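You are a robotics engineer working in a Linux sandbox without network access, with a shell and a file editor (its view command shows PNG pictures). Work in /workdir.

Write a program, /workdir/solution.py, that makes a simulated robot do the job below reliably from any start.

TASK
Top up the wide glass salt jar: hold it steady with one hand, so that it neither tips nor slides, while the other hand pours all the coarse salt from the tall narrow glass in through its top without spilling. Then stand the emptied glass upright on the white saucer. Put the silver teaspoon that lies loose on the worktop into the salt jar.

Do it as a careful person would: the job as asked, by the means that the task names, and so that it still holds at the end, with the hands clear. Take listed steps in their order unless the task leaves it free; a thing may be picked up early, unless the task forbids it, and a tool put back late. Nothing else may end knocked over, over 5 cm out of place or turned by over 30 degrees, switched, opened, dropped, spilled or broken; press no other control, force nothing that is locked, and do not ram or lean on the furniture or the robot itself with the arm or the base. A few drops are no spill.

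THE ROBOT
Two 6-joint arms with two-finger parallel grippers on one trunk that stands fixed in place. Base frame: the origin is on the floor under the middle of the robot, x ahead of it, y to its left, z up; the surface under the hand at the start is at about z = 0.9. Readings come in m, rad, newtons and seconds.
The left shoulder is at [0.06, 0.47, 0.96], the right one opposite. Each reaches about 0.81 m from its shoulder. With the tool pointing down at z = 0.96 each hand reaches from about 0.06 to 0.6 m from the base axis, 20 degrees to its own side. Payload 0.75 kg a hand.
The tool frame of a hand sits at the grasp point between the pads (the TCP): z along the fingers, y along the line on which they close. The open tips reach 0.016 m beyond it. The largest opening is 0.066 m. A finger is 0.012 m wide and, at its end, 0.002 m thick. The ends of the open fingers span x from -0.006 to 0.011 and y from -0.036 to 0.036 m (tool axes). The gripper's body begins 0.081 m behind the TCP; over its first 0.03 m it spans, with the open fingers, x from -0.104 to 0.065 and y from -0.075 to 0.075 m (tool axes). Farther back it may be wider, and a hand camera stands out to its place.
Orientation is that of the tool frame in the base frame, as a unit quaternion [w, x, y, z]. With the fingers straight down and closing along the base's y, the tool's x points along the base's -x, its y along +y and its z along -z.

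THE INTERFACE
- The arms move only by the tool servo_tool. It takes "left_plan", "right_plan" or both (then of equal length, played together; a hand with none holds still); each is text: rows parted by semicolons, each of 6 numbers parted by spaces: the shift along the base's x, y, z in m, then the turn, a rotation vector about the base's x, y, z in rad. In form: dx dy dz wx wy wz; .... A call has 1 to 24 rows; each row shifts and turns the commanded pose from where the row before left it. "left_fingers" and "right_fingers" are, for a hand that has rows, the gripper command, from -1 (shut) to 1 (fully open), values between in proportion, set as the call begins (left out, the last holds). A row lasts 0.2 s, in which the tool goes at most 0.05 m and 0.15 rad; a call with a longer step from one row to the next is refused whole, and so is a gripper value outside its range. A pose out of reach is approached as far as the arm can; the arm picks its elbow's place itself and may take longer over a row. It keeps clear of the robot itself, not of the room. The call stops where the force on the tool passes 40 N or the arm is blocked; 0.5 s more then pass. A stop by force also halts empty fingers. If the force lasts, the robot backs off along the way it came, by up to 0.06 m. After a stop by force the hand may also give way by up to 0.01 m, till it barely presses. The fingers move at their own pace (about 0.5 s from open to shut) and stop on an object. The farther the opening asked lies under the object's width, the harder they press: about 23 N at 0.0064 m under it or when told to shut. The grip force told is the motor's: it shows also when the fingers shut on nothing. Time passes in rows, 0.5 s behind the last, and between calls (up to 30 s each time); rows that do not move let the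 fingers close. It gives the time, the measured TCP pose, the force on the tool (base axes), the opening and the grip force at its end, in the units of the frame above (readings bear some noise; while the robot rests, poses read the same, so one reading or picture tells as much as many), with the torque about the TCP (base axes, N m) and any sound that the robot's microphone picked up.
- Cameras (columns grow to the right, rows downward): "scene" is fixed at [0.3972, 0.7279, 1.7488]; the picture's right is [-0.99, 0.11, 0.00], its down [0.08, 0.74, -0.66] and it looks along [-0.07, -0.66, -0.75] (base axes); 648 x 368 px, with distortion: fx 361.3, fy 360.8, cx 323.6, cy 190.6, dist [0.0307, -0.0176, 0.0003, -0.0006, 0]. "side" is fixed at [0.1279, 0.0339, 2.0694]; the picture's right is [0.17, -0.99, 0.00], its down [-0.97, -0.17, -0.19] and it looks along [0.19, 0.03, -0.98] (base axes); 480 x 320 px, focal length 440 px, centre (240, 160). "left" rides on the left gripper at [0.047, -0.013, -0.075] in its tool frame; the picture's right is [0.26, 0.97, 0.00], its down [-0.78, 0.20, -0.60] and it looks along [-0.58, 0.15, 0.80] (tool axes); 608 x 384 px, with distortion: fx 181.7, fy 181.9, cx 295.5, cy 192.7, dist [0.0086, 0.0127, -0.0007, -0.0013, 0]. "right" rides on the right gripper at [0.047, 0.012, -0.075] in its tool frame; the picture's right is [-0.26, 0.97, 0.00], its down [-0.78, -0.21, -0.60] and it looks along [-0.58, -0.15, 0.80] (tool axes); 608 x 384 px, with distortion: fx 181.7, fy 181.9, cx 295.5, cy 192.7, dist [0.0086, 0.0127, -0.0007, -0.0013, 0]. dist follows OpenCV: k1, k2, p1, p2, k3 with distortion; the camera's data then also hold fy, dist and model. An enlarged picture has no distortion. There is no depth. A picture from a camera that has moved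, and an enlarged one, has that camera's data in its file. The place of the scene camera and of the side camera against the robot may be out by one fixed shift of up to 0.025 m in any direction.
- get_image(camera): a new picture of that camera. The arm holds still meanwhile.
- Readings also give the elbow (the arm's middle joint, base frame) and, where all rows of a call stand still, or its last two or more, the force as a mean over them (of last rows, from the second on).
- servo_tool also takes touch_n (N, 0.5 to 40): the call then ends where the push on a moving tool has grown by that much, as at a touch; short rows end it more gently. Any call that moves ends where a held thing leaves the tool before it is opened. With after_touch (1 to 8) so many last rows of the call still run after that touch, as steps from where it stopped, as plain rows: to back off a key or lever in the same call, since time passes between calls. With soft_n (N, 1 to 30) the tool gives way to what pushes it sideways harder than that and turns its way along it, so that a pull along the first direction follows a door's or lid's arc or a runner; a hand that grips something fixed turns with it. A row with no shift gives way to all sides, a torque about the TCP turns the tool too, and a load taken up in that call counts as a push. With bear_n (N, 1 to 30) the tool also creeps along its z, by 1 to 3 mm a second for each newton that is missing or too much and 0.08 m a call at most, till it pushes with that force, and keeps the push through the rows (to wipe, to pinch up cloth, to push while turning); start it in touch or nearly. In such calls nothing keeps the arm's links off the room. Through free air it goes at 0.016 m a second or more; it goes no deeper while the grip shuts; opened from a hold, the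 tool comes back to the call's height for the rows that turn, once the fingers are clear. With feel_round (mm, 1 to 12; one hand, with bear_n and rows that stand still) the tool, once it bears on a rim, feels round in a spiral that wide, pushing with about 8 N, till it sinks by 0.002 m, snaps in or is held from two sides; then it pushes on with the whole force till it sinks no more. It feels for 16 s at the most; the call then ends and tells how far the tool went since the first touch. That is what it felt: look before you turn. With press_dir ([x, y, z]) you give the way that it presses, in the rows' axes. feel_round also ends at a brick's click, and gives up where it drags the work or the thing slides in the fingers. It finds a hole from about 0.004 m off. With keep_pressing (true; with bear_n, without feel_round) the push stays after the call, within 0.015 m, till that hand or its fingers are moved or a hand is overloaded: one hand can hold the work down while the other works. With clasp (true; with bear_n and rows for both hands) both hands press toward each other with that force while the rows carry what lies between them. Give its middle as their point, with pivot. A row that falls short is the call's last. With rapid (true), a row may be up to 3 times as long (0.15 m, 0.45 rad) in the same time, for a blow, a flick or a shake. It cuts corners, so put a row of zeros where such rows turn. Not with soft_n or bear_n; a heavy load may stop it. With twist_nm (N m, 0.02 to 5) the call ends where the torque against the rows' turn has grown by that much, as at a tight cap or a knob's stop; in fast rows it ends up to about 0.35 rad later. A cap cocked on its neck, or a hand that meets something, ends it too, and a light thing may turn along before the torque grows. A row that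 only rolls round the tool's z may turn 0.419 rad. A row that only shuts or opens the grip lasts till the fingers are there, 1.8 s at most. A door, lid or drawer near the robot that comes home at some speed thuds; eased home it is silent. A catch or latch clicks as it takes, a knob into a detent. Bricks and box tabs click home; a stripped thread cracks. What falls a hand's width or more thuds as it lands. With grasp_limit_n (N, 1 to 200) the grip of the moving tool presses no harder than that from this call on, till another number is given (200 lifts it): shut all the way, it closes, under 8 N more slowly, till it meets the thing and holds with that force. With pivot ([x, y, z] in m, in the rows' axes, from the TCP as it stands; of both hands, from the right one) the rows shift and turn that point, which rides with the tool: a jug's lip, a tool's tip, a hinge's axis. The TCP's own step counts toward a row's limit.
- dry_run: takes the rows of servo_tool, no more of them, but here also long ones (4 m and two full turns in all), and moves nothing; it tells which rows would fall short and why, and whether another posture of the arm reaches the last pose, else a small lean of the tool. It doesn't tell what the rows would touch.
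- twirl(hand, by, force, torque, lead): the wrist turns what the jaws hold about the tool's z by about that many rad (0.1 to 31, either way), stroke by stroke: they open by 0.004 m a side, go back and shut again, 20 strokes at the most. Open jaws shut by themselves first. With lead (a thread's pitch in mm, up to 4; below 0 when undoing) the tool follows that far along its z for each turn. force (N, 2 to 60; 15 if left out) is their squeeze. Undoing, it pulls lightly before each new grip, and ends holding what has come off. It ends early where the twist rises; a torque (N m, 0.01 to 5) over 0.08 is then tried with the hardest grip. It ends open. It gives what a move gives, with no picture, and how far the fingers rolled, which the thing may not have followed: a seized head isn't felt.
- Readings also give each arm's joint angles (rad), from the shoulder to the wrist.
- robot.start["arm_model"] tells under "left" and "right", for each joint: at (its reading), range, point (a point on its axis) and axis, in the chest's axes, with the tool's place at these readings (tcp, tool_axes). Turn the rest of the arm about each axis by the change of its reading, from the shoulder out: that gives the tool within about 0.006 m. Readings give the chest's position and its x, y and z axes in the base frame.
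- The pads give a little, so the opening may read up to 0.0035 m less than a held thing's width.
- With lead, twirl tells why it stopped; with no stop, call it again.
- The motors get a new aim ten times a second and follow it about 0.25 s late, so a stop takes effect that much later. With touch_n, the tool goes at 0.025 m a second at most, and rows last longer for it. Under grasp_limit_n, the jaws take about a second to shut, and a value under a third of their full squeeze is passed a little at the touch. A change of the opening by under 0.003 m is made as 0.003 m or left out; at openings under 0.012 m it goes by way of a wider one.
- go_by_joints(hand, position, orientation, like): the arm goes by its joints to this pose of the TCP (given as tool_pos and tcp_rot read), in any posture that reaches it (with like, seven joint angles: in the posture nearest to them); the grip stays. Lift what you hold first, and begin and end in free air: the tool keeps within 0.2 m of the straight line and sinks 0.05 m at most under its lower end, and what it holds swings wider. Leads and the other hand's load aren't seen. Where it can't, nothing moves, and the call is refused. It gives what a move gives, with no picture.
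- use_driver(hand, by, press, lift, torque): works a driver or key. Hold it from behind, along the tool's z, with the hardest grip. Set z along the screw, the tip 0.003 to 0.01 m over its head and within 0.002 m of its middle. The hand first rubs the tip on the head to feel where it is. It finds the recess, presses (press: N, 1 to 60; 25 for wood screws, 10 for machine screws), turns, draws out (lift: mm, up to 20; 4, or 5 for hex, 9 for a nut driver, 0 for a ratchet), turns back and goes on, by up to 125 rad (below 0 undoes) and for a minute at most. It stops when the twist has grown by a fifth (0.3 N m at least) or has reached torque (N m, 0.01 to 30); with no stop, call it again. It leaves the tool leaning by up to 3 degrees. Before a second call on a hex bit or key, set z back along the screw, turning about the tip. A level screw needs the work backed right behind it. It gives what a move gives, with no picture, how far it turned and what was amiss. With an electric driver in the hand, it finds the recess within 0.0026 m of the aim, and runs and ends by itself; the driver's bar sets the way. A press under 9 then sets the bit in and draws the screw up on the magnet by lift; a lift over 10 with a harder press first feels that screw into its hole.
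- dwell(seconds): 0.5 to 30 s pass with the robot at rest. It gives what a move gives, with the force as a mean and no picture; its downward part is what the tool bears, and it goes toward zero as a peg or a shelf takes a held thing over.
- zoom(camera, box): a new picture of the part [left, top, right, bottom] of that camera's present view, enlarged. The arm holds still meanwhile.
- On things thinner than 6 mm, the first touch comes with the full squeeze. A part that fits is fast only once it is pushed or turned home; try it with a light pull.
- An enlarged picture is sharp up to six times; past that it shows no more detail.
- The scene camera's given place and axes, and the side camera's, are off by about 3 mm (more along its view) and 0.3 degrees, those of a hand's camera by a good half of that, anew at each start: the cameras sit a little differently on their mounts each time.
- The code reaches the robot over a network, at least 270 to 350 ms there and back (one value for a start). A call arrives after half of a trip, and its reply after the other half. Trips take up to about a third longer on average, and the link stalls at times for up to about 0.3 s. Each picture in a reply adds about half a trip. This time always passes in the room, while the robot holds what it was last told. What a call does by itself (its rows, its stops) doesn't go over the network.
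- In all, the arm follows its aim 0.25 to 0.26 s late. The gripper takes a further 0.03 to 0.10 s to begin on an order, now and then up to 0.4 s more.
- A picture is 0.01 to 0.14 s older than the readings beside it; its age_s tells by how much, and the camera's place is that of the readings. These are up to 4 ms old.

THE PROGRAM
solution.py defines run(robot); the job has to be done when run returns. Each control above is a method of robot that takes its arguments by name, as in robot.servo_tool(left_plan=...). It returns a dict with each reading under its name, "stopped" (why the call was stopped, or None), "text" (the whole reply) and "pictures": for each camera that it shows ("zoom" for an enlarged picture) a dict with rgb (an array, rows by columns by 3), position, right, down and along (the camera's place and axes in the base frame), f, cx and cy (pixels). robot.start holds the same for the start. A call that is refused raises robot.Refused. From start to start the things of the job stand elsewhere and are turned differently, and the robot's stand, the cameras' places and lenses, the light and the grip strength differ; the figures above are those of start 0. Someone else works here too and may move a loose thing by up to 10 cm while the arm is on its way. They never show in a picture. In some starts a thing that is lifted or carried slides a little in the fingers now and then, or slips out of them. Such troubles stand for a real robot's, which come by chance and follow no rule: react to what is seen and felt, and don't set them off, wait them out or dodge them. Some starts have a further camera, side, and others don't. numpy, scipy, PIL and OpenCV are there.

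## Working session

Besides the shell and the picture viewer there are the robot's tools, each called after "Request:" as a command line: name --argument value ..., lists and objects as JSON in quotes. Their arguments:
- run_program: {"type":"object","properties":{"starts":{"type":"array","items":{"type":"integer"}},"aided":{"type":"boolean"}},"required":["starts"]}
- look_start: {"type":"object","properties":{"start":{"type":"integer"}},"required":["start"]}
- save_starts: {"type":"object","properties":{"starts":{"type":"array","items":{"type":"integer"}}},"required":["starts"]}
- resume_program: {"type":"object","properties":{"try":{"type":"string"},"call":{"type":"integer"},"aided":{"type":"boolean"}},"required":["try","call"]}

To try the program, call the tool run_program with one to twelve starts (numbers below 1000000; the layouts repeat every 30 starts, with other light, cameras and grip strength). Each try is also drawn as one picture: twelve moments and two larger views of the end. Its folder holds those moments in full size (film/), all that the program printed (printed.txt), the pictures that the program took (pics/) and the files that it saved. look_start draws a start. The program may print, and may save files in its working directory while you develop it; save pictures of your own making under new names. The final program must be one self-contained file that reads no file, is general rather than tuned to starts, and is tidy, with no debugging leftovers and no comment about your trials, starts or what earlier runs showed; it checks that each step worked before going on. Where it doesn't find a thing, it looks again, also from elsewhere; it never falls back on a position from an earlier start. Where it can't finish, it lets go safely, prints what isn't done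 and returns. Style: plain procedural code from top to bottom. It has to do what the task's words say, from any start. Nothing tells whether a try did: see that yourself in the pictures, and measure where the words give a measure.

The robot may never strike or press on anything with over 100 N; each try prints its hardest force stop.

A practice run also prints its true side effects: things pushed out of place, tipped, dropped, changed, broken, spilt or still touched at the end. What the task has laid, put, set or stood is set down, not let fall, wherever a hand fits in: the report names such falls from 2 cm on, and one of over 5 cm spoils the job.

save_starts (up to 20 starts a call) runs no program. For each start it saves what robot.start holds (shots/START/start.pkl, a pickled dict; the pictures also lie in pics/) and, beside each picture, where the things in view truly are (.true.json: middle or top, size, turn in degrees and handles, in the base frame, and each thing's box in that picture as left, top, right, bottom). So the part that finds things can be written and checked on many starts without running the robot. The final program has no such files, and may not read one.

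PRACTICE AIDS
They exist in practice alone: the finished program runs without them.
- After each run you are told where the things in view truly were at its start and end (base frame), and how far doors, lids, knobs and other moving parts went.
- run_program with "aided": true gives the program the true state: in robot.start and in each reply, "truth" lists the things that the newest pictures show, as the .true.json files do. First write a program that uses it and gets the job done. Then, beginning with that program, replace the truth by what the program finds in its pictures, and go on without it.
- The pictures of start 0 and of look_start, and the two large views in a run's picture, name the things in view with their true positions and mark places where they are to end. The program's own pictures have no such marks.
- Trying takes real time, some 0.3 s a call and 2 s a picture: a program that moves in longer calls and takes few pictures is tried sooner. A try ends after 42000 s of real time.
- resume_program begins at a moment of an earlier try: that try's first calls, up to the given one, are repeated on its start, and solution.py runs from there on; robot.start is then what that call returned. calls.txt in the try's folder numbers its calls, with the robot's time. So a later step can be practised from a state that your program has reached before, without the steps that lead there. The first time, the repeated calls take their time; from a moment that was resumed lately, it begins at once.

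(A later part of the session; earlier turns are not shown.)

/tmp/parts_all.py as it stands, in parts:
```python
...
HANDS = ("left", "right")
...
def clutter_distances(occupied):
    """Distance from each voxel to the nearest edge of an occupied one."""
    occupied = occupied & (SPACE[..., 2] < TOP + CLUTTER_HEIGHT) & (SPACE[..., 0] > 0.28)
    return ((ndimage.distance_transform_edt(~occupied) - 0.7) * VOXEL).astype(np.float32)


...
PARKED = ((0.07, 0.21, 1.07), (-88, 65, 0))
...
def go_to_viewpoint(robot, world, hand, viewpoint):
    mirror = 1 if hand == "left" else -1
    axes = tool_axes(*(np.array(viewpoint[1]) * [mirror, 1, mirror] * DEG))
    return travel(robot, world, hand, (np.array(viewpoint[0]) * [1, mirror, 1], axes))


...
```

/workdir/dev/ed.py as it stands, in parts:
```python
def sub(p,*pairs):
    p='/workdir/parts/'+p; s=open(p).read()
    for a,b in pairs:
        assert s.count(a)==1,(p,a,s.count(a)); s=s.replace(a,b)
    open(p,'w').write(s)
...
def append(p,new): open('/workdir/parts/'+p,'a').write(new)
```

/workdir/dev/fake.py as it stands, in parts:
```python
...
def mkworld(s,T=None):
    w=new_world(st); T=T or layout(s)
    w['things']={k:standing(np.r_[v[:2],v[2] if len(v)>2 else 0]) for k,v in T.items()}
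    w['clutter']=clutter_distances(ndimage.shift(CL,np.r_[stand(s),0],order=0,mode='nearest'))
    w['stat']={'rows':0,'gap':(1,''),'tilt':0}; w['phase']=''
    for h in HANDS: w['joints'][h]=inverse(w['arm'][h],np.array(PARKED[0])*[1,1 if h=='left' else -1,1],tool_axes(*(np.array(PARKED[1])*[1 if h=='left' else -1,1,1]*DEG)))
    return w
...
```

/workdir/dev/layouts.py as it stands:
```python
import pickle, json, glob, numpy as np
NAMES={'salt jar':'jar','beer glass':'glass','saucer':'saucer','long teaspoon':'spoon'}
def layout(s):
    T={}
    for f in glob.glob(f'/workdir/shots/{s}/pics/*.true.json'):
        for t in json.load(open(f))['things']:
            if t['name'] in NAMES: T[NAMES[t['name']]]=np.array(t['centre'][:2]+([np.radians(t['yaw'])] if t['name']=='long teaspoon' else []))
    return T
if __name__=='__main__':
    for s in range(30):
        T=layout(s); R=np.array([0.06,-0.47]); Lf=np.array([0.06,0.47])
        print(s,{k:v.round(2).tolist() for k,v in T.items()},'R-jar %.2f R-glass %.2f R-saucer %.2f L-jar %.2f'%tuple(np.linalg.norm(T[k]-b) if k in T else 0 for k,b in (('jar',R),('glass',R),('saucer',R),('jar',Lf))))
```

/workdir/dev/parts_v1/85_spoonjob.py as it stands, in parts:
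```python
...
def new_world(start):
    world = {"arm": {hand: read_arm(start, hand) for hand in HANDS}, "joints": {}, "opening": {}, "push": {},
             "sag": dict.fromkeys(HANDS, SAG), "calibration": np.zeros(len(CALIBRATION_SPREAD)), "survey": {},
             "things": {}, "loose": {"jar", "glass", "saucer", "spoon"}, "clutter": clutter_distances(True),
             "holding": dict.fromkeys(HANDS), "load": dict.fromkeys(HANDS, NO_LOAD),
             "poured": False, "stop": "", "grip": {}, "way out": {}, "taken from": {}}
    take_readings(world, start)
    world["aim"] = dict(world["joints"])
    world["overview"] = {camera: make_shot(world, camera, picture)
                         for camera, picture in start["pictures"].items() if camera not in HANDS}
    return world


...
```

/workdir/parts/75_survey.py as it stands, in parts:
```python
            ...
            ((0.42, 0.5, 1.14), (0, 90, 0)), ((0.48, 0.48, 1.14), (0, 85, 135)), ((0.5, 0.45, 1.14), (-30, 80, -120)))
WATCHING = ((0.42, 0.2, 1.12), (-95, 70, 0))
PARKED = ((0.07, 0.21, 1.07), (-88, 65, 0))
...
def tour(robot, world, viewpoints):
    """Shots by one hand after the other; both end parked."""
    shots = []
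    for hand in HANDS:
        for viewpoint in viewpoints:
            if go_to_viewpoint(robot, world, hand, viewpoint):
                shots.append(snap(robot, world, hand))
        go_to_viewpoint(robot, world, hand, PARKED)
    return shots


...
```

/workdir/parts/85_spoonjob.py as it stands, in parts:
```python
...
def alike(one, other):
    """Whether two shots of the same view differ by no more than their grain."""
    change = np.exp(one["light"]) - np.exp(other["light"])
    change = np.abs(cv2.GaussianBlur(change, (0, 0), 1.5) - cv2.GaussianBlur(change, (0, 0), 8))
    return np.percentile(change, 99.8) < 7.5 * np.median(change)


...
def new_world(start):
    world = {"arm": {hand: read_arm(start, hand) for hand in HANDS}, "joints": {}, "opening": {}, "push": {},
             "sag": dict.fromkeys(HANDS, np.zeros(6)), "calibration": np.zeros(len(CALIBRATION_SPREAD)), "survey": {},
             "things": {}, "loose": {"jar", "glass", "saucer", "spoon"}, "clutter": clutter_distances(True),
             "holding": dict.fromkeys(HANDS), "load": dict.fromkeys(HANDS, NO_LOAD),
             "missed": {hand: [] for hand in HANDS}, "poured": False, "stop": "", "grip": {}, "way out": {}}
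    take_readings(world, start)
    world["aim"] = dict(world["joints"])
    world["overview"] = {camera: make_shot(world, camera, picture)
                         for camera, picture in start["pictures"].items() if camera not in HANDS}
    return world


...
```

View /workdir/v/m2.png

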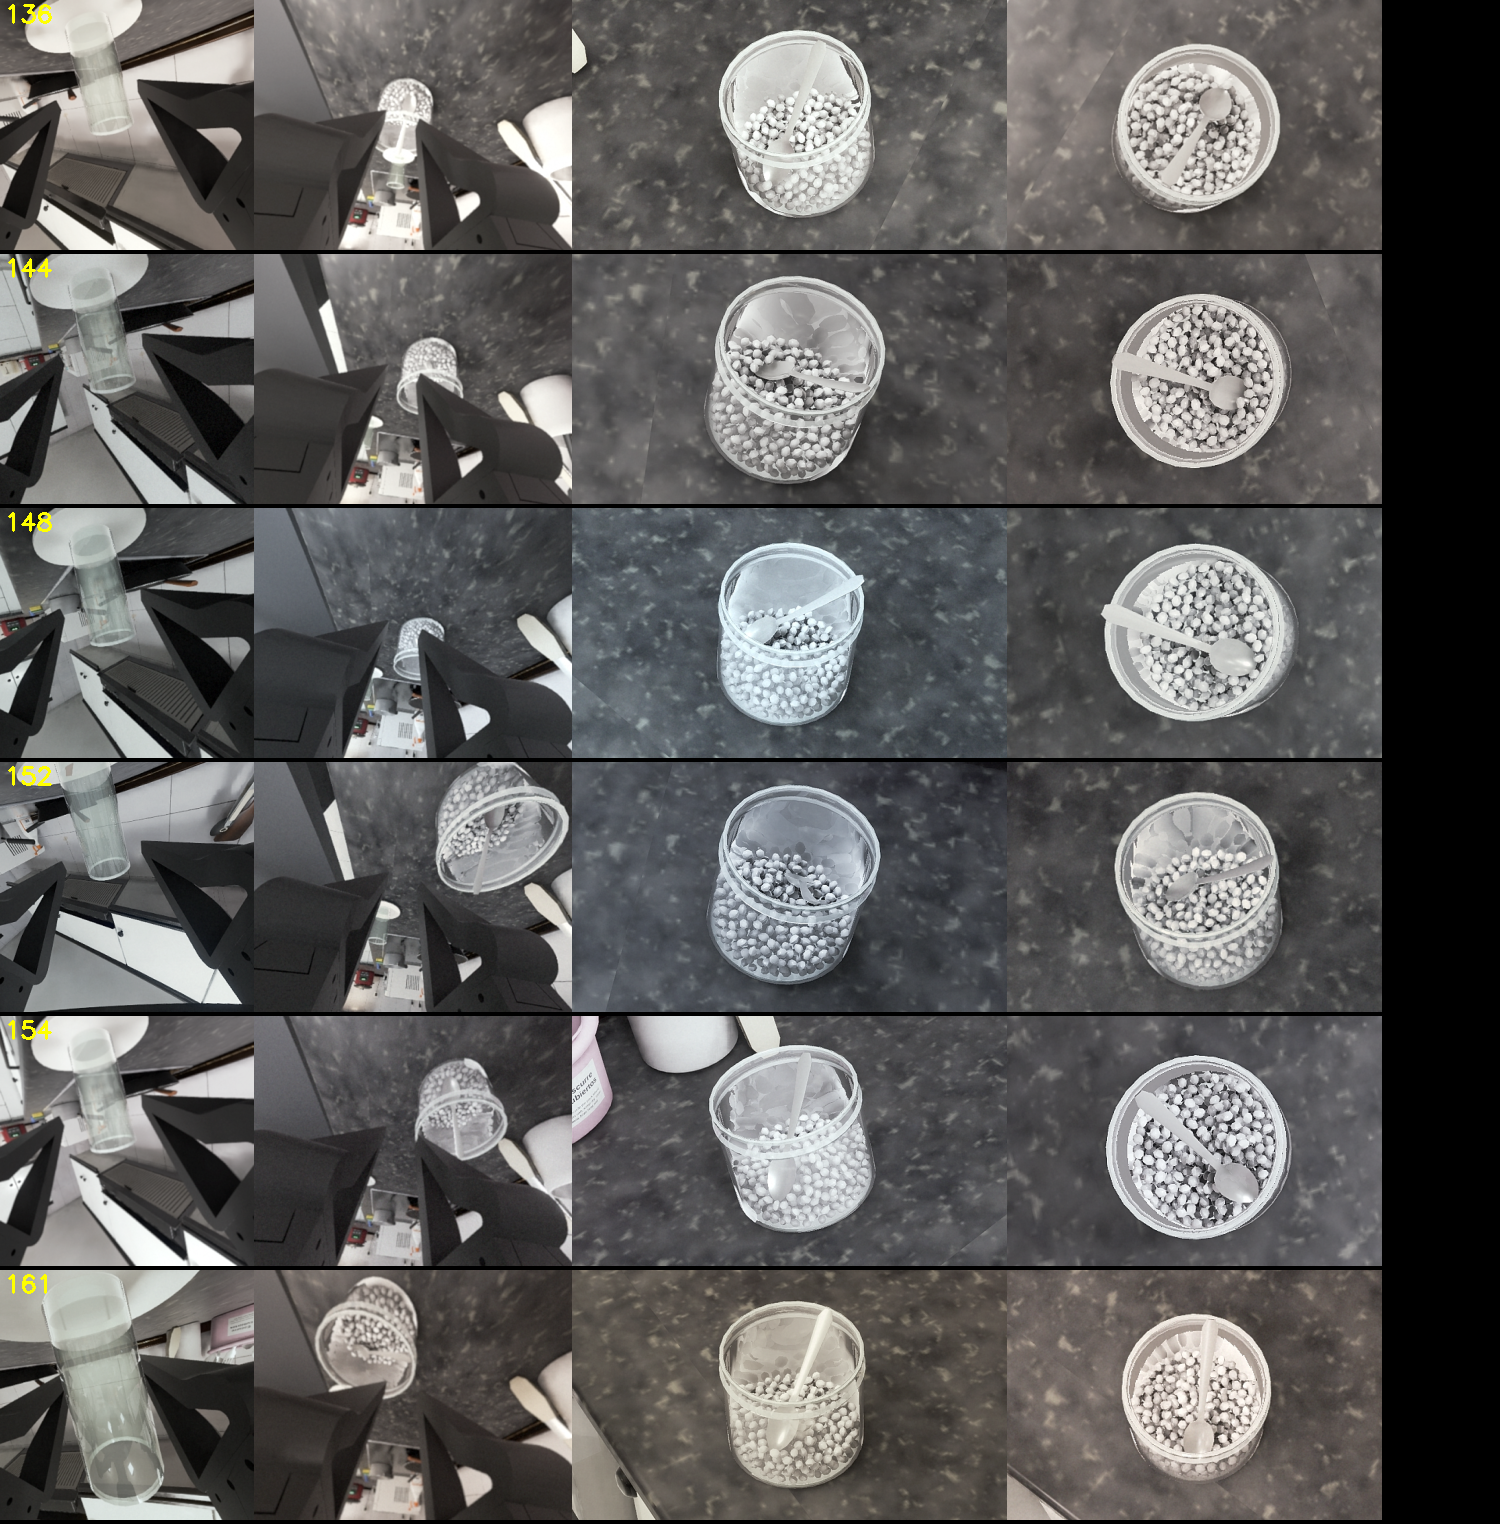

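```bash
cd /workdir; cp -r parts dev/parts_v6; cd dev; cat > t_tour.py <<'E'
from fake import *
import sys
shifts=[(0,0,0),(0,-0.04,0.03),(-0.03,0.04,0.02),(0,0.04,0.02),(0.02,-0.04,0.02),(-0.02,-0.04,0.02)]
for sh in shifts:
    w=mkworld(0); w['things']={}; w['clutter']=clutter_distances(True)
    res=[]
    for hand in HANDS:
        r=''
        for p,a in off.VIEWPOINTS+off.LOOKOUTS:
            r+='+' if off.go_to_viewpoint(Robot,w,hand,(np.array(p)+sh,a)) else '-'
        off.go_to_viewpoint(Robot,w,hand,PARKED)
        res.append(r)
    print(sh,res,w['stat']['gap'],w['stat'].get('theta left'),flush=True)
E
time python3 t_tour.py
```

```text
(0, 0, 0) ['+++++++++++', '+++++++++++'] (np.float64(0.020761094987392426), '') 0.8059856472975317
(0, -0.04, 0.03) ['+++++++++++', '+++++++++++'] (np.float64(-0.006961621344089508), '') 0.24605286743206162
(-0.03, 0.04, 0.02) ['+++++++++++', '+++++++++++'] (np.float64(0.020076744258403778), '') 0.8622455696757438
(0, 0.04, 0.02) ['+++++++++++', '+++++++++++'] (np.float64(0.0007585510611534119), '') 0.6764109780799146
(0.02, -0.04, 0.02) ['+++++++++++', '+++++++++++'] (np.float64(0.0007609948515892029), '') 0.16269546743630653
(-0.02, -0.04, 0.02) ['+++++++++++', '+++++++++++'] (np.float64(0.010076753795146942), '') 0.49472284020974094
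real	1m6.723s
user	1m6.533s
sys	0m0.086s
```

```bash
cd /workdir/dev; sed -i 's/^shifts=.*/shifts=[(-0.03,-0.02,0.01),(-0.04,0,0.02),(-0.03,-0.03,0.0),(-0.04,0.02,0.04),(-0.02,0.05,0.0),(-0.05,-0.02,0.01)]/' t_tour.py; python3 t_tour.py
```

```text
(-0.03, -0.02, 0.01) ['+++++++++++', '+++++++++++'] (np.float64(0.020076744258403778), '') 0.7469730623547914
(-0.04, 0, 0.02) ['+++++++++++', '+++++++++++'] (np.float64(0.030076734721660614), '') 0.8277969906296943
(-0.03, -0.03, 0.0) ['+++++++++++', '+++++++++++'] (np.float64(0.02262934297323227), '') 0.7422922835197912
(-0.04, 0.02, 0.04) ['+++++++++++', '+++++++++++'] (np.float64(0.030076734721660614), '') 0.8057975433212632
(-0.02, 0.05, 0.0) ['+++++++++++', '+++++++++++'] (np.float64(0.017930947244167328), '') 0.9108989470016127
(-0.05, -0.02, 0.01) ['+++++++++++', '+++++++++++'] (np.float64(0.04007675498723984), '') 0.7989688521967053
```

```bash
cd /workdir/dev; python3 - <<'E'
from ed import sub
sub('75_survey.py',
('''WATCHING = ((0.42''','''TOUR_SHIFTS = ((0, 0, 0), (-0.03, 0.04, 0.02), (-0.05, -0.02, 0.01))
WATCHING = ((0.42'''),
('''    """Shots by one hand after the other; both end parked."""
    shots = []
    for hand in HANDS:
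        for viewpoint in viewpoints:
            if go_to_viewpoint(robot, world, hand, viewpoint):
''','''    """Shots by one hand after the other, from other places than on the last tour; both end parked."""
    shots, shift = [], next(world["tour shifts"])
    for hand in HANDS:
        for position, angles in viewpoints:
            if go_to_viewpoint(robot, world, hand, (np.add(position, shift), angles)):
'''))
sub('85_spoonjob.py',
('7.5 * np.median(change)','7.5 * max(np.median(change), 0.15)'),
('''"poured": False, "stop": "", "grip": {}, "way out": {}}
''','''"poured": False, "stop": "", "grip": {}, "way out": {},
             "tour shifts": itertools.cycle(TOUR_SHIFTS)}
'''))
E
cd ..; awk 'length>120' parts/*.py; ./build.sh final; python3 -m pyflakes solution.py 2>&1 | head; grep -n "open(\|pickle\|truth\|import" solution.py
python3 - <<'E'
import ast,re
s=open('/workdir/solution.py').read(); t=ast.parse(s)
names=[n.name for n in t.body if isinstance(n,ast.FunctionDef)]
for n in t.body:
    if isinstance(n,ast.Assign):
        for x in ast.walk(n.targets[0]):
            if isinstance(x,ast.Name): names.append(x.id)
print([n for n in names if len(re.findall(r'\b%s\b'%n,s))<2])
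E
```

```text
1752 solution.py
python3.13: No module named pyflakes
6:import itertools
8:import cv2
9:import numpy as np
10:from scipy import ndimage
11:from scipy.spatial import cKDTree
12:from scipy.spatial.transform import Rotation
[]
```

Request:
run_program --starts '[200,201,202,203,204,205,206,207,208,209,210,211]' --aided false

```text
start 200: the program ran to its end; ended at 1302 s after 408 calls; force stops 0; side effects: none; picture: runs/038_start200/film.png
truly, at the start (base frame, m): salt jar middle [0.389, 0.175, 0.959], turned -33.0 degrees; beer glass middle [0.472, -0.084, 0.963], turned -27.0 degrees; saucer middle [0.317, -0.139, 0.907], turned -158.0 degrees; long teaspoon middle [0.532, 0.287, 0.904], turned -92.0 degrees; oven function knob middle [0.262, -0.573, 0.8], turned to 0.0 degrees (shut 0.0, open 180.0); oven temperature knob middle [0.262, -0.643, 0.8], turned to 0.0 degrees (shut 0.0, open 275.0); saucepan middle [0.451, -0.752, 0.967], turned 75.0 degrees; dishwasher start button middle [0.238, -0.309, 0.783], slid to -0.0 (shut 0.0, open 0.002); slotted turner middle [0.635, -0.425, 0.951], turned -49.0 degrees; washer programme dial middle [0.192, 0.691, 0.793], turned to 0.0 degrees (shut 0.0, open 270.0); front left ring knob middle [0.262, -0.723, 0.8], turned to 0.0 degrees (shut 0.0, open 240.0)
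truly, at the end (base frame, m): salt jar middle [0.39, 0.175, 0.959], turned -32.0 degrees; beer glass middle [0.318, -0.14, 0.969], turned -34.0 degrees; saucer middle [0.317, -0.139, 0.907], turned -158.0 degrees; long teaspoon middle [0.392, 0.17, 0.975], turned 74.0 degrees; dishwasher half load button middle [0.238, -0.211, 0.783], slid to -0.0 (shut 0.0, open 0.002); dishwasher delay button middle [0.238, -0.174, 0.783], slid to -0.0 (shut 0.0, open 0.002); dishwasher start button middle [0.238, -0.309, 0.783], slid to -0.0 (shut 0.0, open 0.002); dishwasher eco button middle [0.238, 0.119, 0.783], slid to -0.0 (shut 0.0, open 0.002); dishwasher auto button middle [0.238, 0.087, 0.783], slid to -0.0 (shut 0.0, open 0.002); dishwasher intensive button middle [0.238, 0.055, 0.783], slid to -0.0 (shut 0.0, open 0.002); dishwasher quick button middle [0.238, 0.023, 0.783], slid to -0.0 (shut 0.0, open 0.002)
truly, parts that move: oven function knob turns from 0 (shut) to 180 (open) degrees: 0 at the start, 0 to 0 on the way, 0 at the end; oven temperature knob turns from 0 (shut) to 275 (open) degrees: 0 at the start, 0 to 0 on the way, 0 at the end; dishwasher start button slides from 0 (shut) to 2 (open) mm: -0 at the start, -0 to -0 on the way, -0 at the end; washer programme dial turns from 0 (shut) to 270 (open) degrees: 0 at the start, 0 to 0 on the way, 0 at the end; front left ring knob turns from 0 (shut) to 240 (open) degrees: 0 at the start, 0 to 0 on the way, 0 at the end; tongs arm turns from 0 (shut) to 18 (open) degrees: 0.2 at the start, 0.2 to 0.2 on the way, 0.2 at the end; dishwasher auto button slides from 0 (shut) to 2 (open) mm: -0 at the start, -0 to -0 on the way, -0 at the end; dishwasher intensive button slides from 0 (shut) to 2 (open) mm: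 -0 at the start, -0 to -0 on the way, -0 at the end
Not done: put the teaspoon into the jar

start 201: the program ran to its end; ended at 477 s after 200 calls; force stops 0; side effects: none; picture: runs/038_start201/film.png
truly, at the start (base frame, m): salt jar middle [0.415, 0.022, 0.959], turned -88.0 degrees; beer glass middle [0.382, -0.097, 0.963], turned -106.0 degrees; saucer middle [0.41, -0.374, 0.907], turned -13.0 degrees; long teaspoon middle [0.418, 0.179, 0.904], turned 154.0 degrees; washer programme dial middle [0.192, 0.641, 0.793], turned to 0.0 degrees (shut 0.0, open 270.0); slotted turner middle [0.635, -0.475, 0.951], turned -49.0 degrees; saucepan middle [0.451, -0.802, 0.967], turned 75.0 degrees
truly, at the end (base frame, m): salt jar middle [0.415, 0.022, 0.959], turned -87.0 degrees; beer glass middle [0.413, -0.375, 0.969], turned -158.0 degrees; saucer middle [0.41, -0.374, 0.907], turned -13.0 degrees; long teaspoon middle [0.414, 0.02, 0.974], turned 94.0 degrees; dishwasher delay button middle [0.238, -0.224, 0.783], slid to -0.0 (shut 0.0, open 0.002); dishwasher power button middle [0.238, 0.113, 0.783], slid to -0.0 (shut 0.0, open 0.002); dishwasher eco button middle [0.238, 0.069, 0.783], slid to -0.0 (shut 0.0, open 0.002); dishwasher auto button middle [0.238, 0.037, 0.783], slid to -0.0 (shut 0.0, open 0.002); dishwasher quick button middle [0.238, -0.027, 0.783], slid to -0.0 (shut 0.0, open 0.002); dishwasher intensive button middle [0.238, 0.005, 0.783], slid to -0.0 (shut 0.0, open 0.002)
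truly, parts that move: washer programme dial turns from 0 (shut) to 270 (open) degrees: 0 at the start, 0 to 0 on the way, 0 at the end; tongs arm turns from 0 (shut) to 18 (open) degrees: 0.2 at the start, 0.2 to 0.2 on the way, 0.2 at the end; washer start button slides from 0 (shut) to 2 (open) mm: -0 at the start, -0 to -0 on the way, -0 at the end; washer spin speed button slides from 0 (shut) to 2 (open) mm: -0 at the start, -0 to -0 on the way, -0 at the end; washer extra rinse button slides from 0 (shut) to 2 (open) mm: -0 at the start, -0 to -0 on the way, -0 at the end; washer temperature button slides from 0 (shut) to 2 (open) mm: -0 at the start, -0 to -0 on the way, -0 at the end; dishwasher half load button slides from 0 (shut) to 2 (open) mm: -0 at the start, -0 to -0 on the way, -0 at the end; dishwasher start button slides from 0 (shut) to 2 (open) mm: -0 at the start, -0 to -0 on the way, -0 at the end
Done: the salt is in the jar, the glass on the saucer and the teaspoon in the jar.

start 202: the program ran to its end; ended at 496 s after 215 calls; force stops 0; side effects: none; picture: runs/038_start202/film.png
truly, at the start (base frame, m): salt jar middle [0.496, 0.042, 0.959], turned 94.0 degrees; beer glass middle [0.536, -0.183, 0.963], turned -58.0 degrees; saucer middle [0.37, -0.267, 0.907], turned -90.0 degrees; long teaspoon middle [0.462, 0.244, 0.904], turned 56.0 degrees; washer spin speed button middle [0.25, 0.478, 0.776], slid to -0.0 (shut 0.0, open 0.002); washer extra rinse button middle [0.25, 0.512, 0.776], slid to -0.0 (shut 0.0, open 0.002); washer temperature button middle [0.25, 0.546, 0.776], slid to -0.0 (shut 0.0, open 0.002); washer start button middle [0.25, 0.384, 0.776], slid to -0.0 (shut 0.0, open 0.002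); washer programme dial middle [0.242, 0.641, 0.793], turned to 0.0 degrees (shut 0.0, open 270.0)
truly, at the end (base frame, m): salt jar middle [0.498, 0.039, 0.959], turned 97.0 degrees; beer glass middle [0.372, -0.269, 0.969], turned -62.0 degrees; saucer middle [0.37, -0.267, 0.907], turned -90.0 degrees; long teaspoon middle [0.504, 0.04, 0.974], turned 119.0 degrees; dishwasher delay button middle [0.288, -0.224, 0.783], slid to -0.0 (shut 0.0, open 0.002); dishwasher half load button middle [0.288, -0.261, 0.783], slid to -0.0 (shut 0.0, open 0.002); dishwasher power button middle [0.288, 0.113, 0.783], slid to -0.0 (shut 0.0, open 0.002); dishwasher eco button middle [0.288, 0.069, 0.783], slid to -0.0 (shut 0.0, open 0.002); dishwasher auto button middle [0.288, 0.037, 0.783], slid to -0.0 (shut 0.0, open 0.002); dishwasher quick button middle [0.288, -0.027, 0.783], slid to -0.0 (shut 0.0, open 0.002); dishwasher intensive button middle [0.288, 0.005, 0.783], slid to -0.0 (shut 0.0, open 0.002)
truly, parts that move: washer spin speed button slides from 0 (shut) to 2 (open) mm: -0 at the start, -0 to -0 on the way, -0 at the end; washer extra rinse button slides from 0 (shut) to 2 (open) mm: -0 at the start, -0 to -0 on the way, -0 at the end; washer temperature button slides from 0 (shut) to 2 (open) mm: -0 at the start, -0 to -0 on the way, -0 at the end; washer start button slides from 0 (shut) to 2 (open) mm: -0 at the start, -0 to -0 on the way, -0 at the end; washer programme dial turns from 0 (shut) to 270 (open) degrees: 0 at the start, 0 to 0 on the way, 0 at the end; dishwasher eco button slides from 0 (shut) to 2 (open) mm: -0 at the start, -0 to -0 on the way, -0 at the end; dishwasher auto button slides from 0 (shut) to 2 (open) mm: -0 at the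 start, -0 to -0 on the way, -0 at the end; dishwasher power button slides from 0 (shut) to 2 (open) mm: -0 at the start, -0 to -0 on the way, -0 at the end
Done: the salt is in the jar, the glass on the saucer and the teaspoon in the jar.

start 203: the program ran to its end; ended at 492 s after 208 calls; force stops 0; side effects: none; picture: runs/038_start203/film.png
truly, at the start (base frame, m): salt jar middle [0.42, -0.076, 0.959], turned 104.0 degrees; beer glass middle [0.578, -0.144, 0.963], turned 134.0 degrees; saucer middle [0.361, -0.272, 0.907], turned -19.0 degrees; long teaspoon middle [0.462, 0.237, 0.904], turned 9.0 degrees; washer programme dial middle [0.192, 0.641, 0.793], turned to 0.0 degrees (shut 0.0, open 270.0); slotted turner middle [0.635, -0.475, 0.951], turned -49.0 degrees; saucepan middle [0.451, -0.802, 0.967], turned 75.0 degrees
truly, at the end (base frame, m): salt jar middle [0.422, -0.083, 0.959], turned 112.0 degrees; beer glass middle [0.363, -0.272, 0.969], turned 38.0 degrees; saucer middle [0.361, -0.272, 0.907], turned -19.0 degrees; long teaspoon middle [0.434, -0.09, 0.979], turned 104.0 degrees; dishwasher delay button middle [0.238, -0.224, 0.783], slid to -0.0 (shut 0.0, open 0.002); dishwasher power button middle [0.238, 0.113, 0.783], slid to -0.0 (shut 0.0, open 0.002); dishwasher eco button middle [0.238, 0.069, 0.783], slid to -0.0 (shut 0.0, open 0.002); dishwasher auto button middle [0.238, 0.037, 0.783], slid to -0.0 (shut 0.0, open 0.002); dishwasher quick button middle [0.238, -0.027, 0.783], slid to -0.0 (shut 0.0, open 0.002); dishwasher intensive button middle [0.238, 0.005, 0.783], slid to -0.0 (shut 0.0, open 0.002)
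truly, parts that move: washer programme dial turns from 0 (shut) to 270 (open) degrees: 0 at the start, 0 to 0 on the way, 0 at the end; tongs arm turns from 0 (shut) to 18 (open) degrees: 0.2 at the start, 0.2 to 0.2 on the way, 0.2 at the end; washer start button slides from 0 (shut) to 2 (open) mm: -0 at the start, -0 to -0 on the way, -0 at the end; washer spin speed button slides from 0 (shut) to 2 (open) mm: -0 at the start, -0 to -0 on the way, -0 at the end; washer extra rinse button slides from 0 (shut) to 2 (open) mm: -0 at the start, -0 to -0 on the way, -0 at the end; washer temperature button slides from 0 (shut) to 2 (open) mm: -0 at the start, -0 to -0 on the way, -0 at the end; dishwasher power button slides from 0 (shut) to 2 (open) mm: -0 at the start, -0 to -0 on the way, -0 at the end; tongs lock ring slides from 0 (shut) to 6 (open) mm: 0 at the start, 0 to 0 on the way, 0 at the end
Done: the salt is in the jar, the glass on the saucer and the teaspoon in the jar.

start 204: the program ran to its end; ended at 536 s after 223 calls; force stops 0; side effects: none; picture: runs/038_start204/film.png
truly, at the start (base frame, m): salt jar middle [0.494, 0.055, 0.959], turned -59.0 degrees; beer glass middle [0.596, -0.246, 0.963], turned -131.0 degrees; saucer middle [0.339, -0.338, 0.907], turned 113.0 degrees; long teaspoon middle [0.387, 0.262, 0.904], turned 52.0 degrees; washer extra rinse button middle [0.25, 0.462, 0.776], slid to -0.0 (shut 0.0, open 0.002); washer temperature button middle [0.25, 0.496, 0.776], slid to -0.0 (shut 0.0, open 0.002); washer spin speed button middle [0.25, 0.428, 0.776], slid to -0.0 (shut 0.0, open 0.002); washer programme dial middle [0.242, 0.59, 0.793], turned to 0.0 degrees (shut 0.0, open 270.0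); washer start button middle [0.25, 0.333, 0.776], slid to -0.0 (shut 0.0, open 0.002)
truly, at the end (base frame, m): salt jar middle [0.496, 0.053, 0.959], turned -58.0 degrees; beer glass middle [0.34, -0.336, 0.969], turned -167.0 degrees; saucer middle [0.339, -0.338, 0.907], turned 113.0 degrees; long teaspoon middle [0.501, 0.049, 0.981], turned 117.0 degrees; dishwasher quick button middle [0.288, -0.077, 0.783], slid to -0.0 (shut 0.0, open 0.002); dishwasher power button middle [0.288, 0.063, 0.783], slid to -0.0 (shut 0.0, open 0.002); dishwasher intensive button middle [0.288, -0.045, 0.783], slid to -0.0 (shut 0.0, open 0.002); dishwasher eco button middle [0.288, 0.019, 0.783], slid to -0.0 (shut 0.0, open 0.002); dishwasher auto button middle [0.288, -0.013, 0.783], slid to -0.0 (shut 0.0, open 0.002)
truly, parts that move: washer extra rinse button slides from 0 (shut) to 2 (open) mm: -0 at the start, -0 to -0 on the way, -0 at the end; washer temperature button slides from 0 (shut) to 2 (open) mm: -0 at the start, -0 to -0 on the way, -0 at the end; washer spin speed button slides from 0 (shut) to 2 (open) mm: -0 at the start, -0 to -0 on the way, -0 at the end; washer programme dial turns from 0 (shut) to 270 (open) degrees: 0 at the start, 0 to 0 on the way, 0 at the end; washer start button slides from 0 (shut) to 2 (open) mm: -0 at the start, -0 to -0 on the way, -0 at the end; dishwasher power button slides from 0 (shut) to 2 (open) mm: -0 at the start, -0 to -0 on the way, -0 at the end; dishwasher eco button slides from 0 (shut) to 2 (open) mm: -0 at the start, -0 to -0 on the way, -0 at the end; dishwasher auto button slides from 0 (shut) to 2 (open) mm: -0 at the start, -0 to -0 on the way, -0 at the end
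Done: the salt is in the jar, the glass on the saucer and the teaspoon in the jar.

start 205: the program ran to its end; ended at 505 s after 203 calls; force stops 0; side effects: none; picture: runs/038_start205/film.png
truly, at the start (base frame, m): salt jar middle [0.388, 0.067, 0.959], turned -142.0 degrees; beer glass middle [0.514, -0.168, 0.963], turned 5.0 degrees; saucer middle [0.315, -0.156, 0.907], turned -169.0 degrees; long teaspoon middle [0.465, 0.267, 0.904], turned 67.0 degrees; washer programme dial middle [0.192, 0.641, 0.793], turned to 0.0 degrees (shut 0.0, open 270.0); slotted turner middle [0.635, -0.475, 0.951], turned -49.0 degrees; saucepan middle [0.451, -0.802, 0.967], turned 75.0 degrees
truly, at the end (base frame, m): salt jar middle [0.39, 0.063, 0.959], turned -138.0 degrees; beer glass middle [0.316, -0.156, 0.969], turned 5.0 degrees; saucer middle [0.315, -0.156, 0.907], turned -169.0 degrees; long teaspoon middle [0.393, 0.051, 0.979], turned -175.0 degrees; dishwasher delay button middle [0.238, -0.224, 0.783], slid to -0.0 (shut 0.0, open 0.002); dishwasher power button middle [0.238, 0.113, 0.783], slid to -0.0 (shut 0.0, open 0.002); dishwasher eco button middle [0.238, 0.069, 0.783], slid to -0.0 (shut 0.0, open 0.002); dishwasher auto button middle [0.238, 0.037, 0.783], slid to -0.0 (shut 0.0, open 0.002); dishwasher quick button middle [0.238, -0.027, 0.783], slid to -0.0 (shut 0.0, open 0.002); dishwasher intensive button middle [0.238, 0.005, 0.783], slid to -0.0 (shut 0.0, open 0.002)
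truly, parts that move: washer programme dial turns from 0 (shut) to 270 (open) degrees: 0 at the start, 0 to 0 on the way, 0 at the end; tongs arm turns from 0 (shut) to 18 (open) degrees: 0.2 at the start, 0.2 to 0.2 on the way, 0.2 at the end; washer start button slides from 0 (shut) to 2 (open) mm: -0 at the start, -0 to -0 on the way, -0 at the end; washer spin speed button slides from 0 (shut) to 2 (open) mm: -0 at the start, -0 to -0 on the way, -0 at the end; washer extra rinse button slides from 0 (shut) to 2 (open) mm: -0 at the start, -0 to -0 on the way, -0 at the end; washer temperature button slides from 0 (shut) to 2 (open) mm: -0 at the start, -0 to -0 on the way, -0 at the end; dishwasher power button slides from 0 (shut) to 2 (open) mm: -0 at the start, -0 to -0 on the way, -0 at the end; dishwasher eco button slides from 0 (shut) to 2 (open) mm: -0 at the start, -0 to -0 on the way, -0 at the end
Done: the salt is in the jar, the glass on the saucer and the teaspoon in the jar.

start 206: the program ran to its end; ended at 505 s after 205 calls; force stops 0; side effects: none; picture: runs/038_start206/film.png
truly, at the start (base frame, m): salt jar middle [0.303, 0.055, 0.959], turned -164.0 degrees; beer glass middle [0.52, -0.081, 0.963], turned 44.0 degrees; saucer middle [0.321, -0.35, 0.907], turned 65.0 degrees; long teaspoon middle [0.446, 0.305, 0.904], turned 134.0 degrees; dishwasher start button middle [0.238, -0.359, 0.783], slid to -0.0 (shut 0.0, open 0.002); washer programme dial middle [0.192, 0.641, 0.793], turned to 0.0 degrees (shut 0.0, open 270.0); slotted turner middle [0.635, -0.475, 0.951], turned -49.0 degrees; dishwasher half load button middle [0.238, -0.261, 0.783], slid to -0.0 (shut 0.0, open 0.002); saucepan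 middle [0.451, -0.802, 0.967], turned 75.0 degrees
truly, at the end (base frame, m): salt jar middle [0.305, 0.055, 0.959], turned -163.0 degrees; beer glass middle [0.324, -0.351, 0.969], turned -21.0 degrees; saucer middle [0.321, -0.35, 0.907], turned 65.0 degrees; long teaspoon middle [0.311, 0.052, 0.978], turned 178.0 degrees; dishwasher delay button middle [0.238, -0.224, 0.783], slid to -0.0 (shut 0.0, open 0.002); dishwasher half load button middle [0.238, -0.261, 0.783], slid to -0.0 (shut 0.0, open 0.002); dishwasher power button middle [0.238, 0.113, 0.783], slid to -0.0 (shut 0.0, open 0.002); dishwasher eco button middle [0.238, 0.069, 0.783], slid to -0.0 (shut 0.0, open 0.002); dishwasher start button middle [0.238, -0.359, 0.783], slid to -0.0 (shut 0.0, open 0.002); dishwasher auto button middle [0.238, 0.037, 0.783], slid to -0.0 (shut 0.0, open 0.002); dishwasher quick button middle [0.238, -0.027, 0.783], slid to -0.0 (shut 0.0, open 0.002); dishwasher intensive button middle [0.238, 0.005, 0.783], slid to -0.0 (shut 0.0, open 0.002)
truly, parts that move: dishwasher start button slides from 0 (shut) to 2 (open) mm: -0 at the start, -0 to -0 on the way, -0 at the end; washer programme dial turns from 0 (shut) to 270 (open) degrees: 0 at the start, 0 to 0 on the way, 0 at the end; dishwasher half load button slides from 0 (shut) to 2 (open) mm: -0 at the start, -0 to -0 on the way, -0 at the end; dishwasher eco button slides from 0 (shut) to 2 (open) mm: -0 at the start, -0 to -0 on the way, -0 at the end; dishwasher auto button slides from 0 (shut) to 2 (open) mm: -0 at the start, -0 to -0 on the way, -0 at the end; dishwasher power button slides from 0 (shut) to 2 (open) mm: -0 at the start, -0 to -0 on the way, -0 at the end; dishwasher intensive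 button slides from 0 (shut) to 2 (open) mm: -0 at the start, -0 to -0 on the way, -0 at the end; dishwasher quick button slides from 0 (shut) to 2 (open) mm: -0 at the start, -0 to -0 on the way, -0 at the end
Done: the salt is in the jar, the glass on the saucer and the teaspoon in the jar.

start 207: the program ran to its end; ended at 606 s after 232 calls; force stops 0; side effects: none; picture: runs/038_start207/film.png
truly, at the start (base frame, m): salt jar middle [0.435, 0.216, 0.959], turned 43.0 degrees; beer glass middle [0.392, -0.072, 0.963], turned 20.0 degrees; saucer middle [0.355, -0.276, 0.907], turned 33.0 degrees; long teaspoon middle [0.325, 0.363, 0.904], turned 164.0 degrees; oven function knob middle [0.262, -0.573, 0.8], turned to 0.0 degrees (shut 0.0, open 180.0); oven temperature knob middle [0.262, -0.643, 0.8], turned to 0.0 degrees (shut 0.0, open 275.0); saucepan middle [0.451, -0.752, 0.967], turned 75.0 degrees; dishwasher start button middle [0.238, -0.309, 0.783], slid to -0.0 (shut 0.0, open 0.002); slotted turner middle [0.635, -0.425, 0.951], turned -49.0 degrees; front left ring knob middle [0.262, -0.723, 0.8], turned to 0.0 degrees (shut 0.0, open 240.0); washer programme dial middle [0.192, 0.691, 0.793], turned to 0.0 degrees (shut 0.0, open 270.0)
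truly, at the end (base frame, m): salt jar middle [0.437, 0.213, 0.959], turned 46.0 degrees; beer glass middle [0.354, -0.275, 0.969], turned -20.0 degrees; saucer middle [0.355, -0.276, 0.907], turned 33.0 degrees; long teaspoon middle [0.445, 0.207, 0.972], turned 85.0 degrees; dishwasher half load button middle [0.238, -0.211, 0.783], slid to -0.0 (shut 0.0, open 0.002); dishwasher delay button middle [0.238, -0.174, 0.783], slid to -0.0 (shut 0.0, open 0.002); dishwasher power button middle [0.238, 0.163, 0.783], slid to -0.0 (shut 0.0, open 0.002); dishwasher eco button middle [0.238, 0.119, 0.783], slid to -0.0 (shut 0.0, open 0.002); dishwasher start button middle [0.238, -0.309, 0.783], slid to -0.0 (shut 0.0, open 0.002); dishwasher auto button middle [0.238, 0.087, 0.783], slid to -0.0 (shut 0.0, open 0.002); dishwasher intensive button middle [0.238, 0.055, 0.783], slid to -0.0 (shut 0.0, open 0.002); dishwasher quick button middle [0.238, 0.023, 0.783], slid to -0.0 (shut 0.0, open 0.002)
truly, parts that move: oven function knob turns from 0 (shut) to 180 (open) degrees: 0 at the start, 0 to 0 on the way, 0 at the end; oven temperature knob turns from 0 (shut) to 275 (open) degrees: 0 at the start, 0 to 0 on the way, 0 at the end; dishwasher start button slides from 0 (shut) to 2 (open) mm: -0 at the start, -0 to -0 on the way, -0 at the end; front left ring knob turns from 0 (shut) to 240 (open) degrees: 0 at the start, 0 to 0 on the way, 0 at the end; washer programme dial turns from 0 (shut) to 270 (open) degrees: 0 at the start, 0 to 0 on the way, 0 at the end; dishwasher auto button slides from 0 (shut) to 2 (open) mm: -0 at the start, -0 to -0 on the way, -0 at the end; dishwasher intensive button slides from 0 (shut) to 2 (open) mm: -0 at the start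, -0 to -0 on the way, -0 at the end; dishwasher eco button slides from 0 (shut) to 2 (open) mm: -0 at the start, -0 to -0 on the way, -0 at the end
Done: the salt is in the jar, the glass on the saucer and the teaspoon in the jar.

start 208: the program ran to its end; ended at 476 s after 199 calls; force stops 0; side effects: none; picture: runs/038_start208/film.png
truly, at the start (base frame, m): salt jar middle [0.48, -0.012, 0.959], turned -62.0 degrees; beer glass middle [0.592, -0.146, 0.963], turned 169.0 degrees; saucer middle [0.32, -0.316, 0.907], turned -23.0 degrees; long teaspoon middle [0.33, 0.255, 0.904], turned 128.0 degrees; oven function knob middle [0.262, -0.573, 0.8], turned to 0.0 degrees (shut 0.0, open 180.0); oven temperature knob middle [0.262, -0.643, 0.8], turned to 0.0 degrees (shut 0.0, open 275.0); saucepan middle [0.451, -0.752, 0.967], turned 75.0 degrees; dishwasher start button middle [0.238, -0.309, 0.783], slid to -0.0 (shut 0.0, open 0.002); slotted turner middle [0.635, -0.425, 0.951], turned -49.0 degrees; washer programme dial middle [0.192, 0.691, 0.793], turned to 0.0 degrees (shut 0.0, open 270.0); front left ring knob middle [0.262, -0.723, 0.8], turned to 0.0 degrees (shut 0.0, open 240.0)
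truly, at the end (base frame, m): salt jar middle [0.482, -0.014, 0.959], turned -58.0 degrees; beer glass middle [0.321, -0.316, 0.969], turned 113.0 degrees; saucer middle [0.32, -0.316, 0.907], turned -23.0 degrees; long teaspoon middle [0.493, -0.023, 0.984], turned 131.0 degrees; dishwasher half load button middle [0.238, -0.211, 0.783], slid to -0.0 (shut 0.0, open 0.002); dishwasher power button middle [0.238, 0.163, 0.783], slid to -0.0 (shut 0.0, open 0.002); dishwasher delay button middle [0.238, -0.174, 0.783], slid to -0.0 (shut 0.0, open 0.002); dishwasher eco button middle [0.238, 0.119, 0.783], slid to -0.0 (shut 0.0, open 0.002); dishwasher start button middle [0.238, -0.309, 0.783], slid to -0.0 (shut 0.0, open 0.002); dishwasher auto button middle [0.238, 0.087, 0.783], slid to -0.0 (shut 0.0, open 0.002); dishwasher intensive button middle [0.238, 0.055, 0.783], slid to -0.0 (shut 0.0, open 0.002); dishwasher quick button middle [0.238, 0.023, 0.783], slid to -0.0 (shut 0.0, open 0.002)
truly, parts that move: oven function knob turns from 0 (shut) to 180 (open) degrees: 0 at the start, 0 to 0 on the way, 0 at the end; oven temperature knob turns from 0 (shut) to 275 (open) degrees: 0 at the start, 0 to 0 on the way, 0 at the end; dishwasher start button slides from 0 (shut) to 2 (open) mm: -0 at the start, -0 to -0 on the way, -0 at the end; washer programme dial turns from 0 (shut) to 270 (open) degrees: 0 at the start, 0 to 0 on the way, 0 at the end; front left ring knob turns from 0 (shut) to 240 (open) degrees: 0 at the start, 0 to 0 on the way, 0 at the end; tongs arm turns from 0 (shut) to 18 (open) degrees: 0.2 at the start, 0.2 to 0.2 on the way, 0.2 at the end; dishwasher auto button slides from 0 (shut) to 2 (open) mm: -0 at the start, -0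 to -0 on the way, -0 at the end; dishwasher intensive button slides from 0 (shut) to 2 (open) mm: -0 at the start, -0 to -0 on the way, -0 at the end
Done: the salt is in the jar, the glass on the saucer and the teaspoon in the jar.

start 209: the program ran to its end; ended at 498 s after 210 calls; force stops 0; side effects: none; picture: runs/038_start209/film.png
truly, at the start (base frame, m): salt jar middle [0.518, 0.081, 0.959], turned 162.0 degrees; beer glass middle [0.483, -0.235, 0.963], turned -44.0 degrees; saucer middle [0.295, -0.22, 0.907], turned -160.0 degrees; long teaspoon middle [0.536, 0.244, 0.904], turned 8.0 degrees; dishwasher start button middle [0.238, -0.359, 0.783], slid to -0.0 (shut 0.0, open 0.002); washer programme dial middle [0.192, 0.641, 0.793], turned to 0.0 degrees (shut 0.0, open 270.0); slotted turner middle [0.635, -0.475, 0.951], turned -49.0 degrees; saucepan middle [0.451, -0.802, 0.967], turned 75.0 degrees
truly, at the end (base frame, m): salt jar middle [0.519, 0.079, 0.959], turned 165.0 degrees; beer glass middle [0.294, -0.22, 0.969], turned -44.0 degrees; saucer middle [0.295, -0.22, 0.907], turned -160.0 degrees; long teaspoon middle [0.52, 0.082, 0.975], turned 158.0 degrees; dishwasher delay button middle [0.238, -0.224, 0.783], slid to -0.0 (shut 0.0, open 0.002); dishwasher power button middle [0.238, 0.113, 0.783], slid to -0.0 (shut 0.0, open 0.002); dishwasher eco button middle [0.238, 0.069, 0.783], slid to -0.0 (shut 0.0, open 0.002); dishwasher start button middle [0.238, -0.359, 0.783], slid to -0.0 (shut 0.0, open 0.002); dishwasher auto button middle [0.238, 0.037, 0.783], slid to -0.0 (shut 0.0, open 0.002); dishwasher quick button middle [0.238, -0.027, 0.783], slid to -0.0 (shut 0.0, open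 0.002); dishwasher intensive button middle [0.238, 0.005, 0.783], slid to -0.0 (shut 0.0, open 0.002)
truly, parts that move: dishwasher start button slides from 0 (shut) to 2 (open) mm: -0 at the start, -0 to -0 on the way, -0 at the end; washer programme dial turns from 0 (shut) to 270 (open) degrees: 0 at the start, 0 to 0 on the way, 0 at the end; dishwasher eco button slides from 0 (shut) to 2 (open) mm: -0 at the start, -0 to -0 on the way, -0 at the end; dishwasher power button slides from 0 (shut) to 2 (open) mm: -0 at the start, -0 to -0 on the way, -0 at the end; tongs arm turns from 0 (shut) to 18 (open) degrees: 0.2 at the start, 0.2 to 0.2 on the way, 0.2 at the end; washer start button slides from 0 (shut) to 2 (open) mm: -0 at the start, -0 to -0 on the way, -0 at the end; washer spin speed button slides from 0 (shut) to 2 (open) mm: -0 at the start, -0 to -0 on the way, -0 at the end; washer extra rinse button slides from 0 (shut) to 2 (open) mm: -0 at the start, -0 to -0 on the way, -0 at the end
Done: the salt is in the jar, the glass on the saucer and the teaspoon in the jar.

start 210: the program ran to its end; ended at 488 s after 205 calls; force stops 0; side effects: none; picture: runs/038_start210/film.png
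truly, at the start (base frame, m): salt jar middle [0.339, 0.022, 0.959], turned -59.0 degrees; beer glass middle [0.536, -0.022, 0.963], turned -98.0 degrees; saucer middle [0.522, -0.162, 0.907], turned -23.0 degrees; long teaspoon middle [0.554, 0.359, 0.904], turned -125.0 degrees; washer start button middle [0.25, 0.434, 0.776], slid to -0.0 (shut 0.0, open 0.002); washer spin speed button middle [0.25, 0.528, 0.776], slid to -0.0 (shut 0.0, open 0.002); washer extra rinse button middle [0.25, 0.562, 0.776], slid to -0.0 (shut 0.0, open 0.002); washer temperature button middle [0.25, 0.596, 0.776], slid to -0.0 (shut 0.0, open 0.002); saucepan middle [0.501, -0.752, 0.967], turned 75.0 degrees; washer programme dial middle [0.242, 0.691, 0.793], turned to 0.0 degrees (shut 0.0, open 270.0)
truly, at the end (base frame, m): salt jar middle [0.34, 0.022, 0.959], turned -58.0 degrees; beer glass middle [0.523, -0.164, 0.969], turned -136.0 degrees; saucer middle [0.522, -0.162, 0.907], turned -23.0 degrees; long teaspoon middle [0.354, 0.014, 0.992], turned 165.0 degrees; dishwasher power button middle [0.288, 0.163, 0.783], slid to -0.0 (shut 0.0, open 0.002); dishwasher eco button middle [0.288, 0.119, 0.783], slid to -0.0 (shut 0.0, open 0.002); dishwasher half load button middle [0.288, -0.211, 0.783], slid to -0.0 (shut 0.0, open 0.002); dishwasher delay button middle [0.288, -0.174, 0.783], slid to -0.0 (shut 0.0, open 0.002); dishwasher auto button middle [0.288, 0.087, 0.783], slid to -0.0 (shut 0.0, open 0.002); dishwasher intensive button middle [0.288, 0.055, 0.783], slid to -0.0 (shut 0.0, open 0.002); dishwasher quick button middle [0.288, 0.023, 0.783], slid to -0.0 (shut 0.0, open 0.002)
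truly, parts that move: washer start button slides from 0 (shut) to 2 (open) mm: -0 at the start, -0 to -0 on the way, -0 at the end; washer spin speed button slides from 0 (shut) to 2 (open) mm: -0 at the start, -0 to -0 on the way, -0 at the end; washer extra rinse button slides from 0 (shut) to 2 (open) mm: -0 at the start, -0 to -0 on the way, -0 at the end; washer temperature button slides from 0 (shut) to 2 (open) mm: -0 at the start, -0 to -0 on the way, -0 at the end; washer programme dial turns from 0 (shut) to 270 (open) degrees: 0 at the start, 0 to 0 on the way, 0 at the end; tongs arm turns from 0 (shut) to 18 (open) degrees: 0.2 at the start, 0.2 to 0.2 on the way, 0.2 at the end; dishwasher auto button slides from 0 (shut) to 2 (open) mm: -0 at the start, -0 to -0 on the way, -0 at the end; dishwasher intensive button slides from 0 (shut) to 2 (open) mm: -0 at the start, -0 to -0 on the way, -0 at the end
Done: the salt is in the jar, the glass on the saucer and the teaspoon in the jar.

start 211: the program ran to its end; ended at 1039 s after 324 calls; force stops 0; side effects: none; picture: runs/038_start211/film.png
truly, at the start (base frame, m): salt jar middle [0.335, 0.172, 0.959], turned 21.0 degrees; beer glass middle [0.499, -0.251, 0.963], turned 30.0 degrees; saucer middle [0.298, -0.284, 0.907], turned 60.0 degrees; long teaspoon middle [0.385, 0.362, 0.904], turned -63.0 degrees; dishwasher start button middle [0.238, -0.359, 0.783], slid to -0.0 (shut 0.0, open 0.002); washer programme dial middle [0.192, 0.641, 0.793], turned to 0.0 degrees (shut 0.0, open 270.0); slotted turner middle [0.635, -0.475, 0.951], turned -49.0 degrees; saucepan middle [0.451, -0.802, 0.967], turned 75.0 degrees
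truly, at the end (base frame, m): salt jar middle [0.336, 0.173, 0.959], turned 20.0 degrees; beer glass middle [0.301, -0.285, 0.969], turned 23.0 degrees; saucer middle [0.298, -0.284, 0.907], turned 60.0 degrees; long teaspoon middle [0.335, 0.173, 0.977], turned -160.0 degrees; dishwasher delay button middle [0.238, -0.224, 0.783], slid to -0.0 (shut 0.0, open 0.002); dishwasher power button middle [0.238, 0.113, 0.783], slid to -0.0 (shut 0.0, open 0.002); dishwasher eco button middle [0.238, 0.069, 0.783], slid to -0.0 (shut 0.0, open 0.002); dishwasher start button middle [0.238, -0.359, 0.783], slid to -0.0 (shut 0.0, open 0.002); dishwasher auto button middle [0.238, 0.037, 0.783], slid to -0.0 (shut 0.0, open 0.002); dishwasher quick button middle [0.238, -0.027, 0.783], slid to -0.0 (shut 0.0, open 0.002); dishwasher intensive button middle [0.238, 0.005, 0.783], slid to -0.0 (shut 0.0, open 0.002)
truly, parts that move: dishwasher start button slides from 0 (shut) to 2 (open) mm: -0 at the start, -0 to -0 on the way, -0 at the end; washer programme dial turns from 0 (shut) to 270 (open) degrees: 0 at the start, 0 to 0 on the way, 0 at the end; dishwasher eco button slides from 0 (shut) to 2 (open) mm: -0 at the start, -0 to -0 on the way, -0 at the end; dishwasher auto button slides from 0 (shut) to 2 (open) mm: -0 at the start, -0 to -0 on the way, -0 at the end; dishwasher power button slides from 0 (shut) to 2 (open) mm: -0 at the start, -0 to -0 on the way, -0 at the end; dishwasher intensive button slides from 0 (shut) to 2 (open) mm: -0 at the start, -0 to -0 on the way, -0 at the end; dishwasher quick button slides from 0 (shut) to 2 (open) mm: -0 at the start, -0 to -0 on the way, -0 at the end; tongs arm turns from 0 (shut) to 18 (open) degrees: 0.2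 at the start, 0.2 to 0.2 on the way, 0.2 at the end
Done: the salt is in the jar, the glass on the saucer and the teaspoon in the jar.
```

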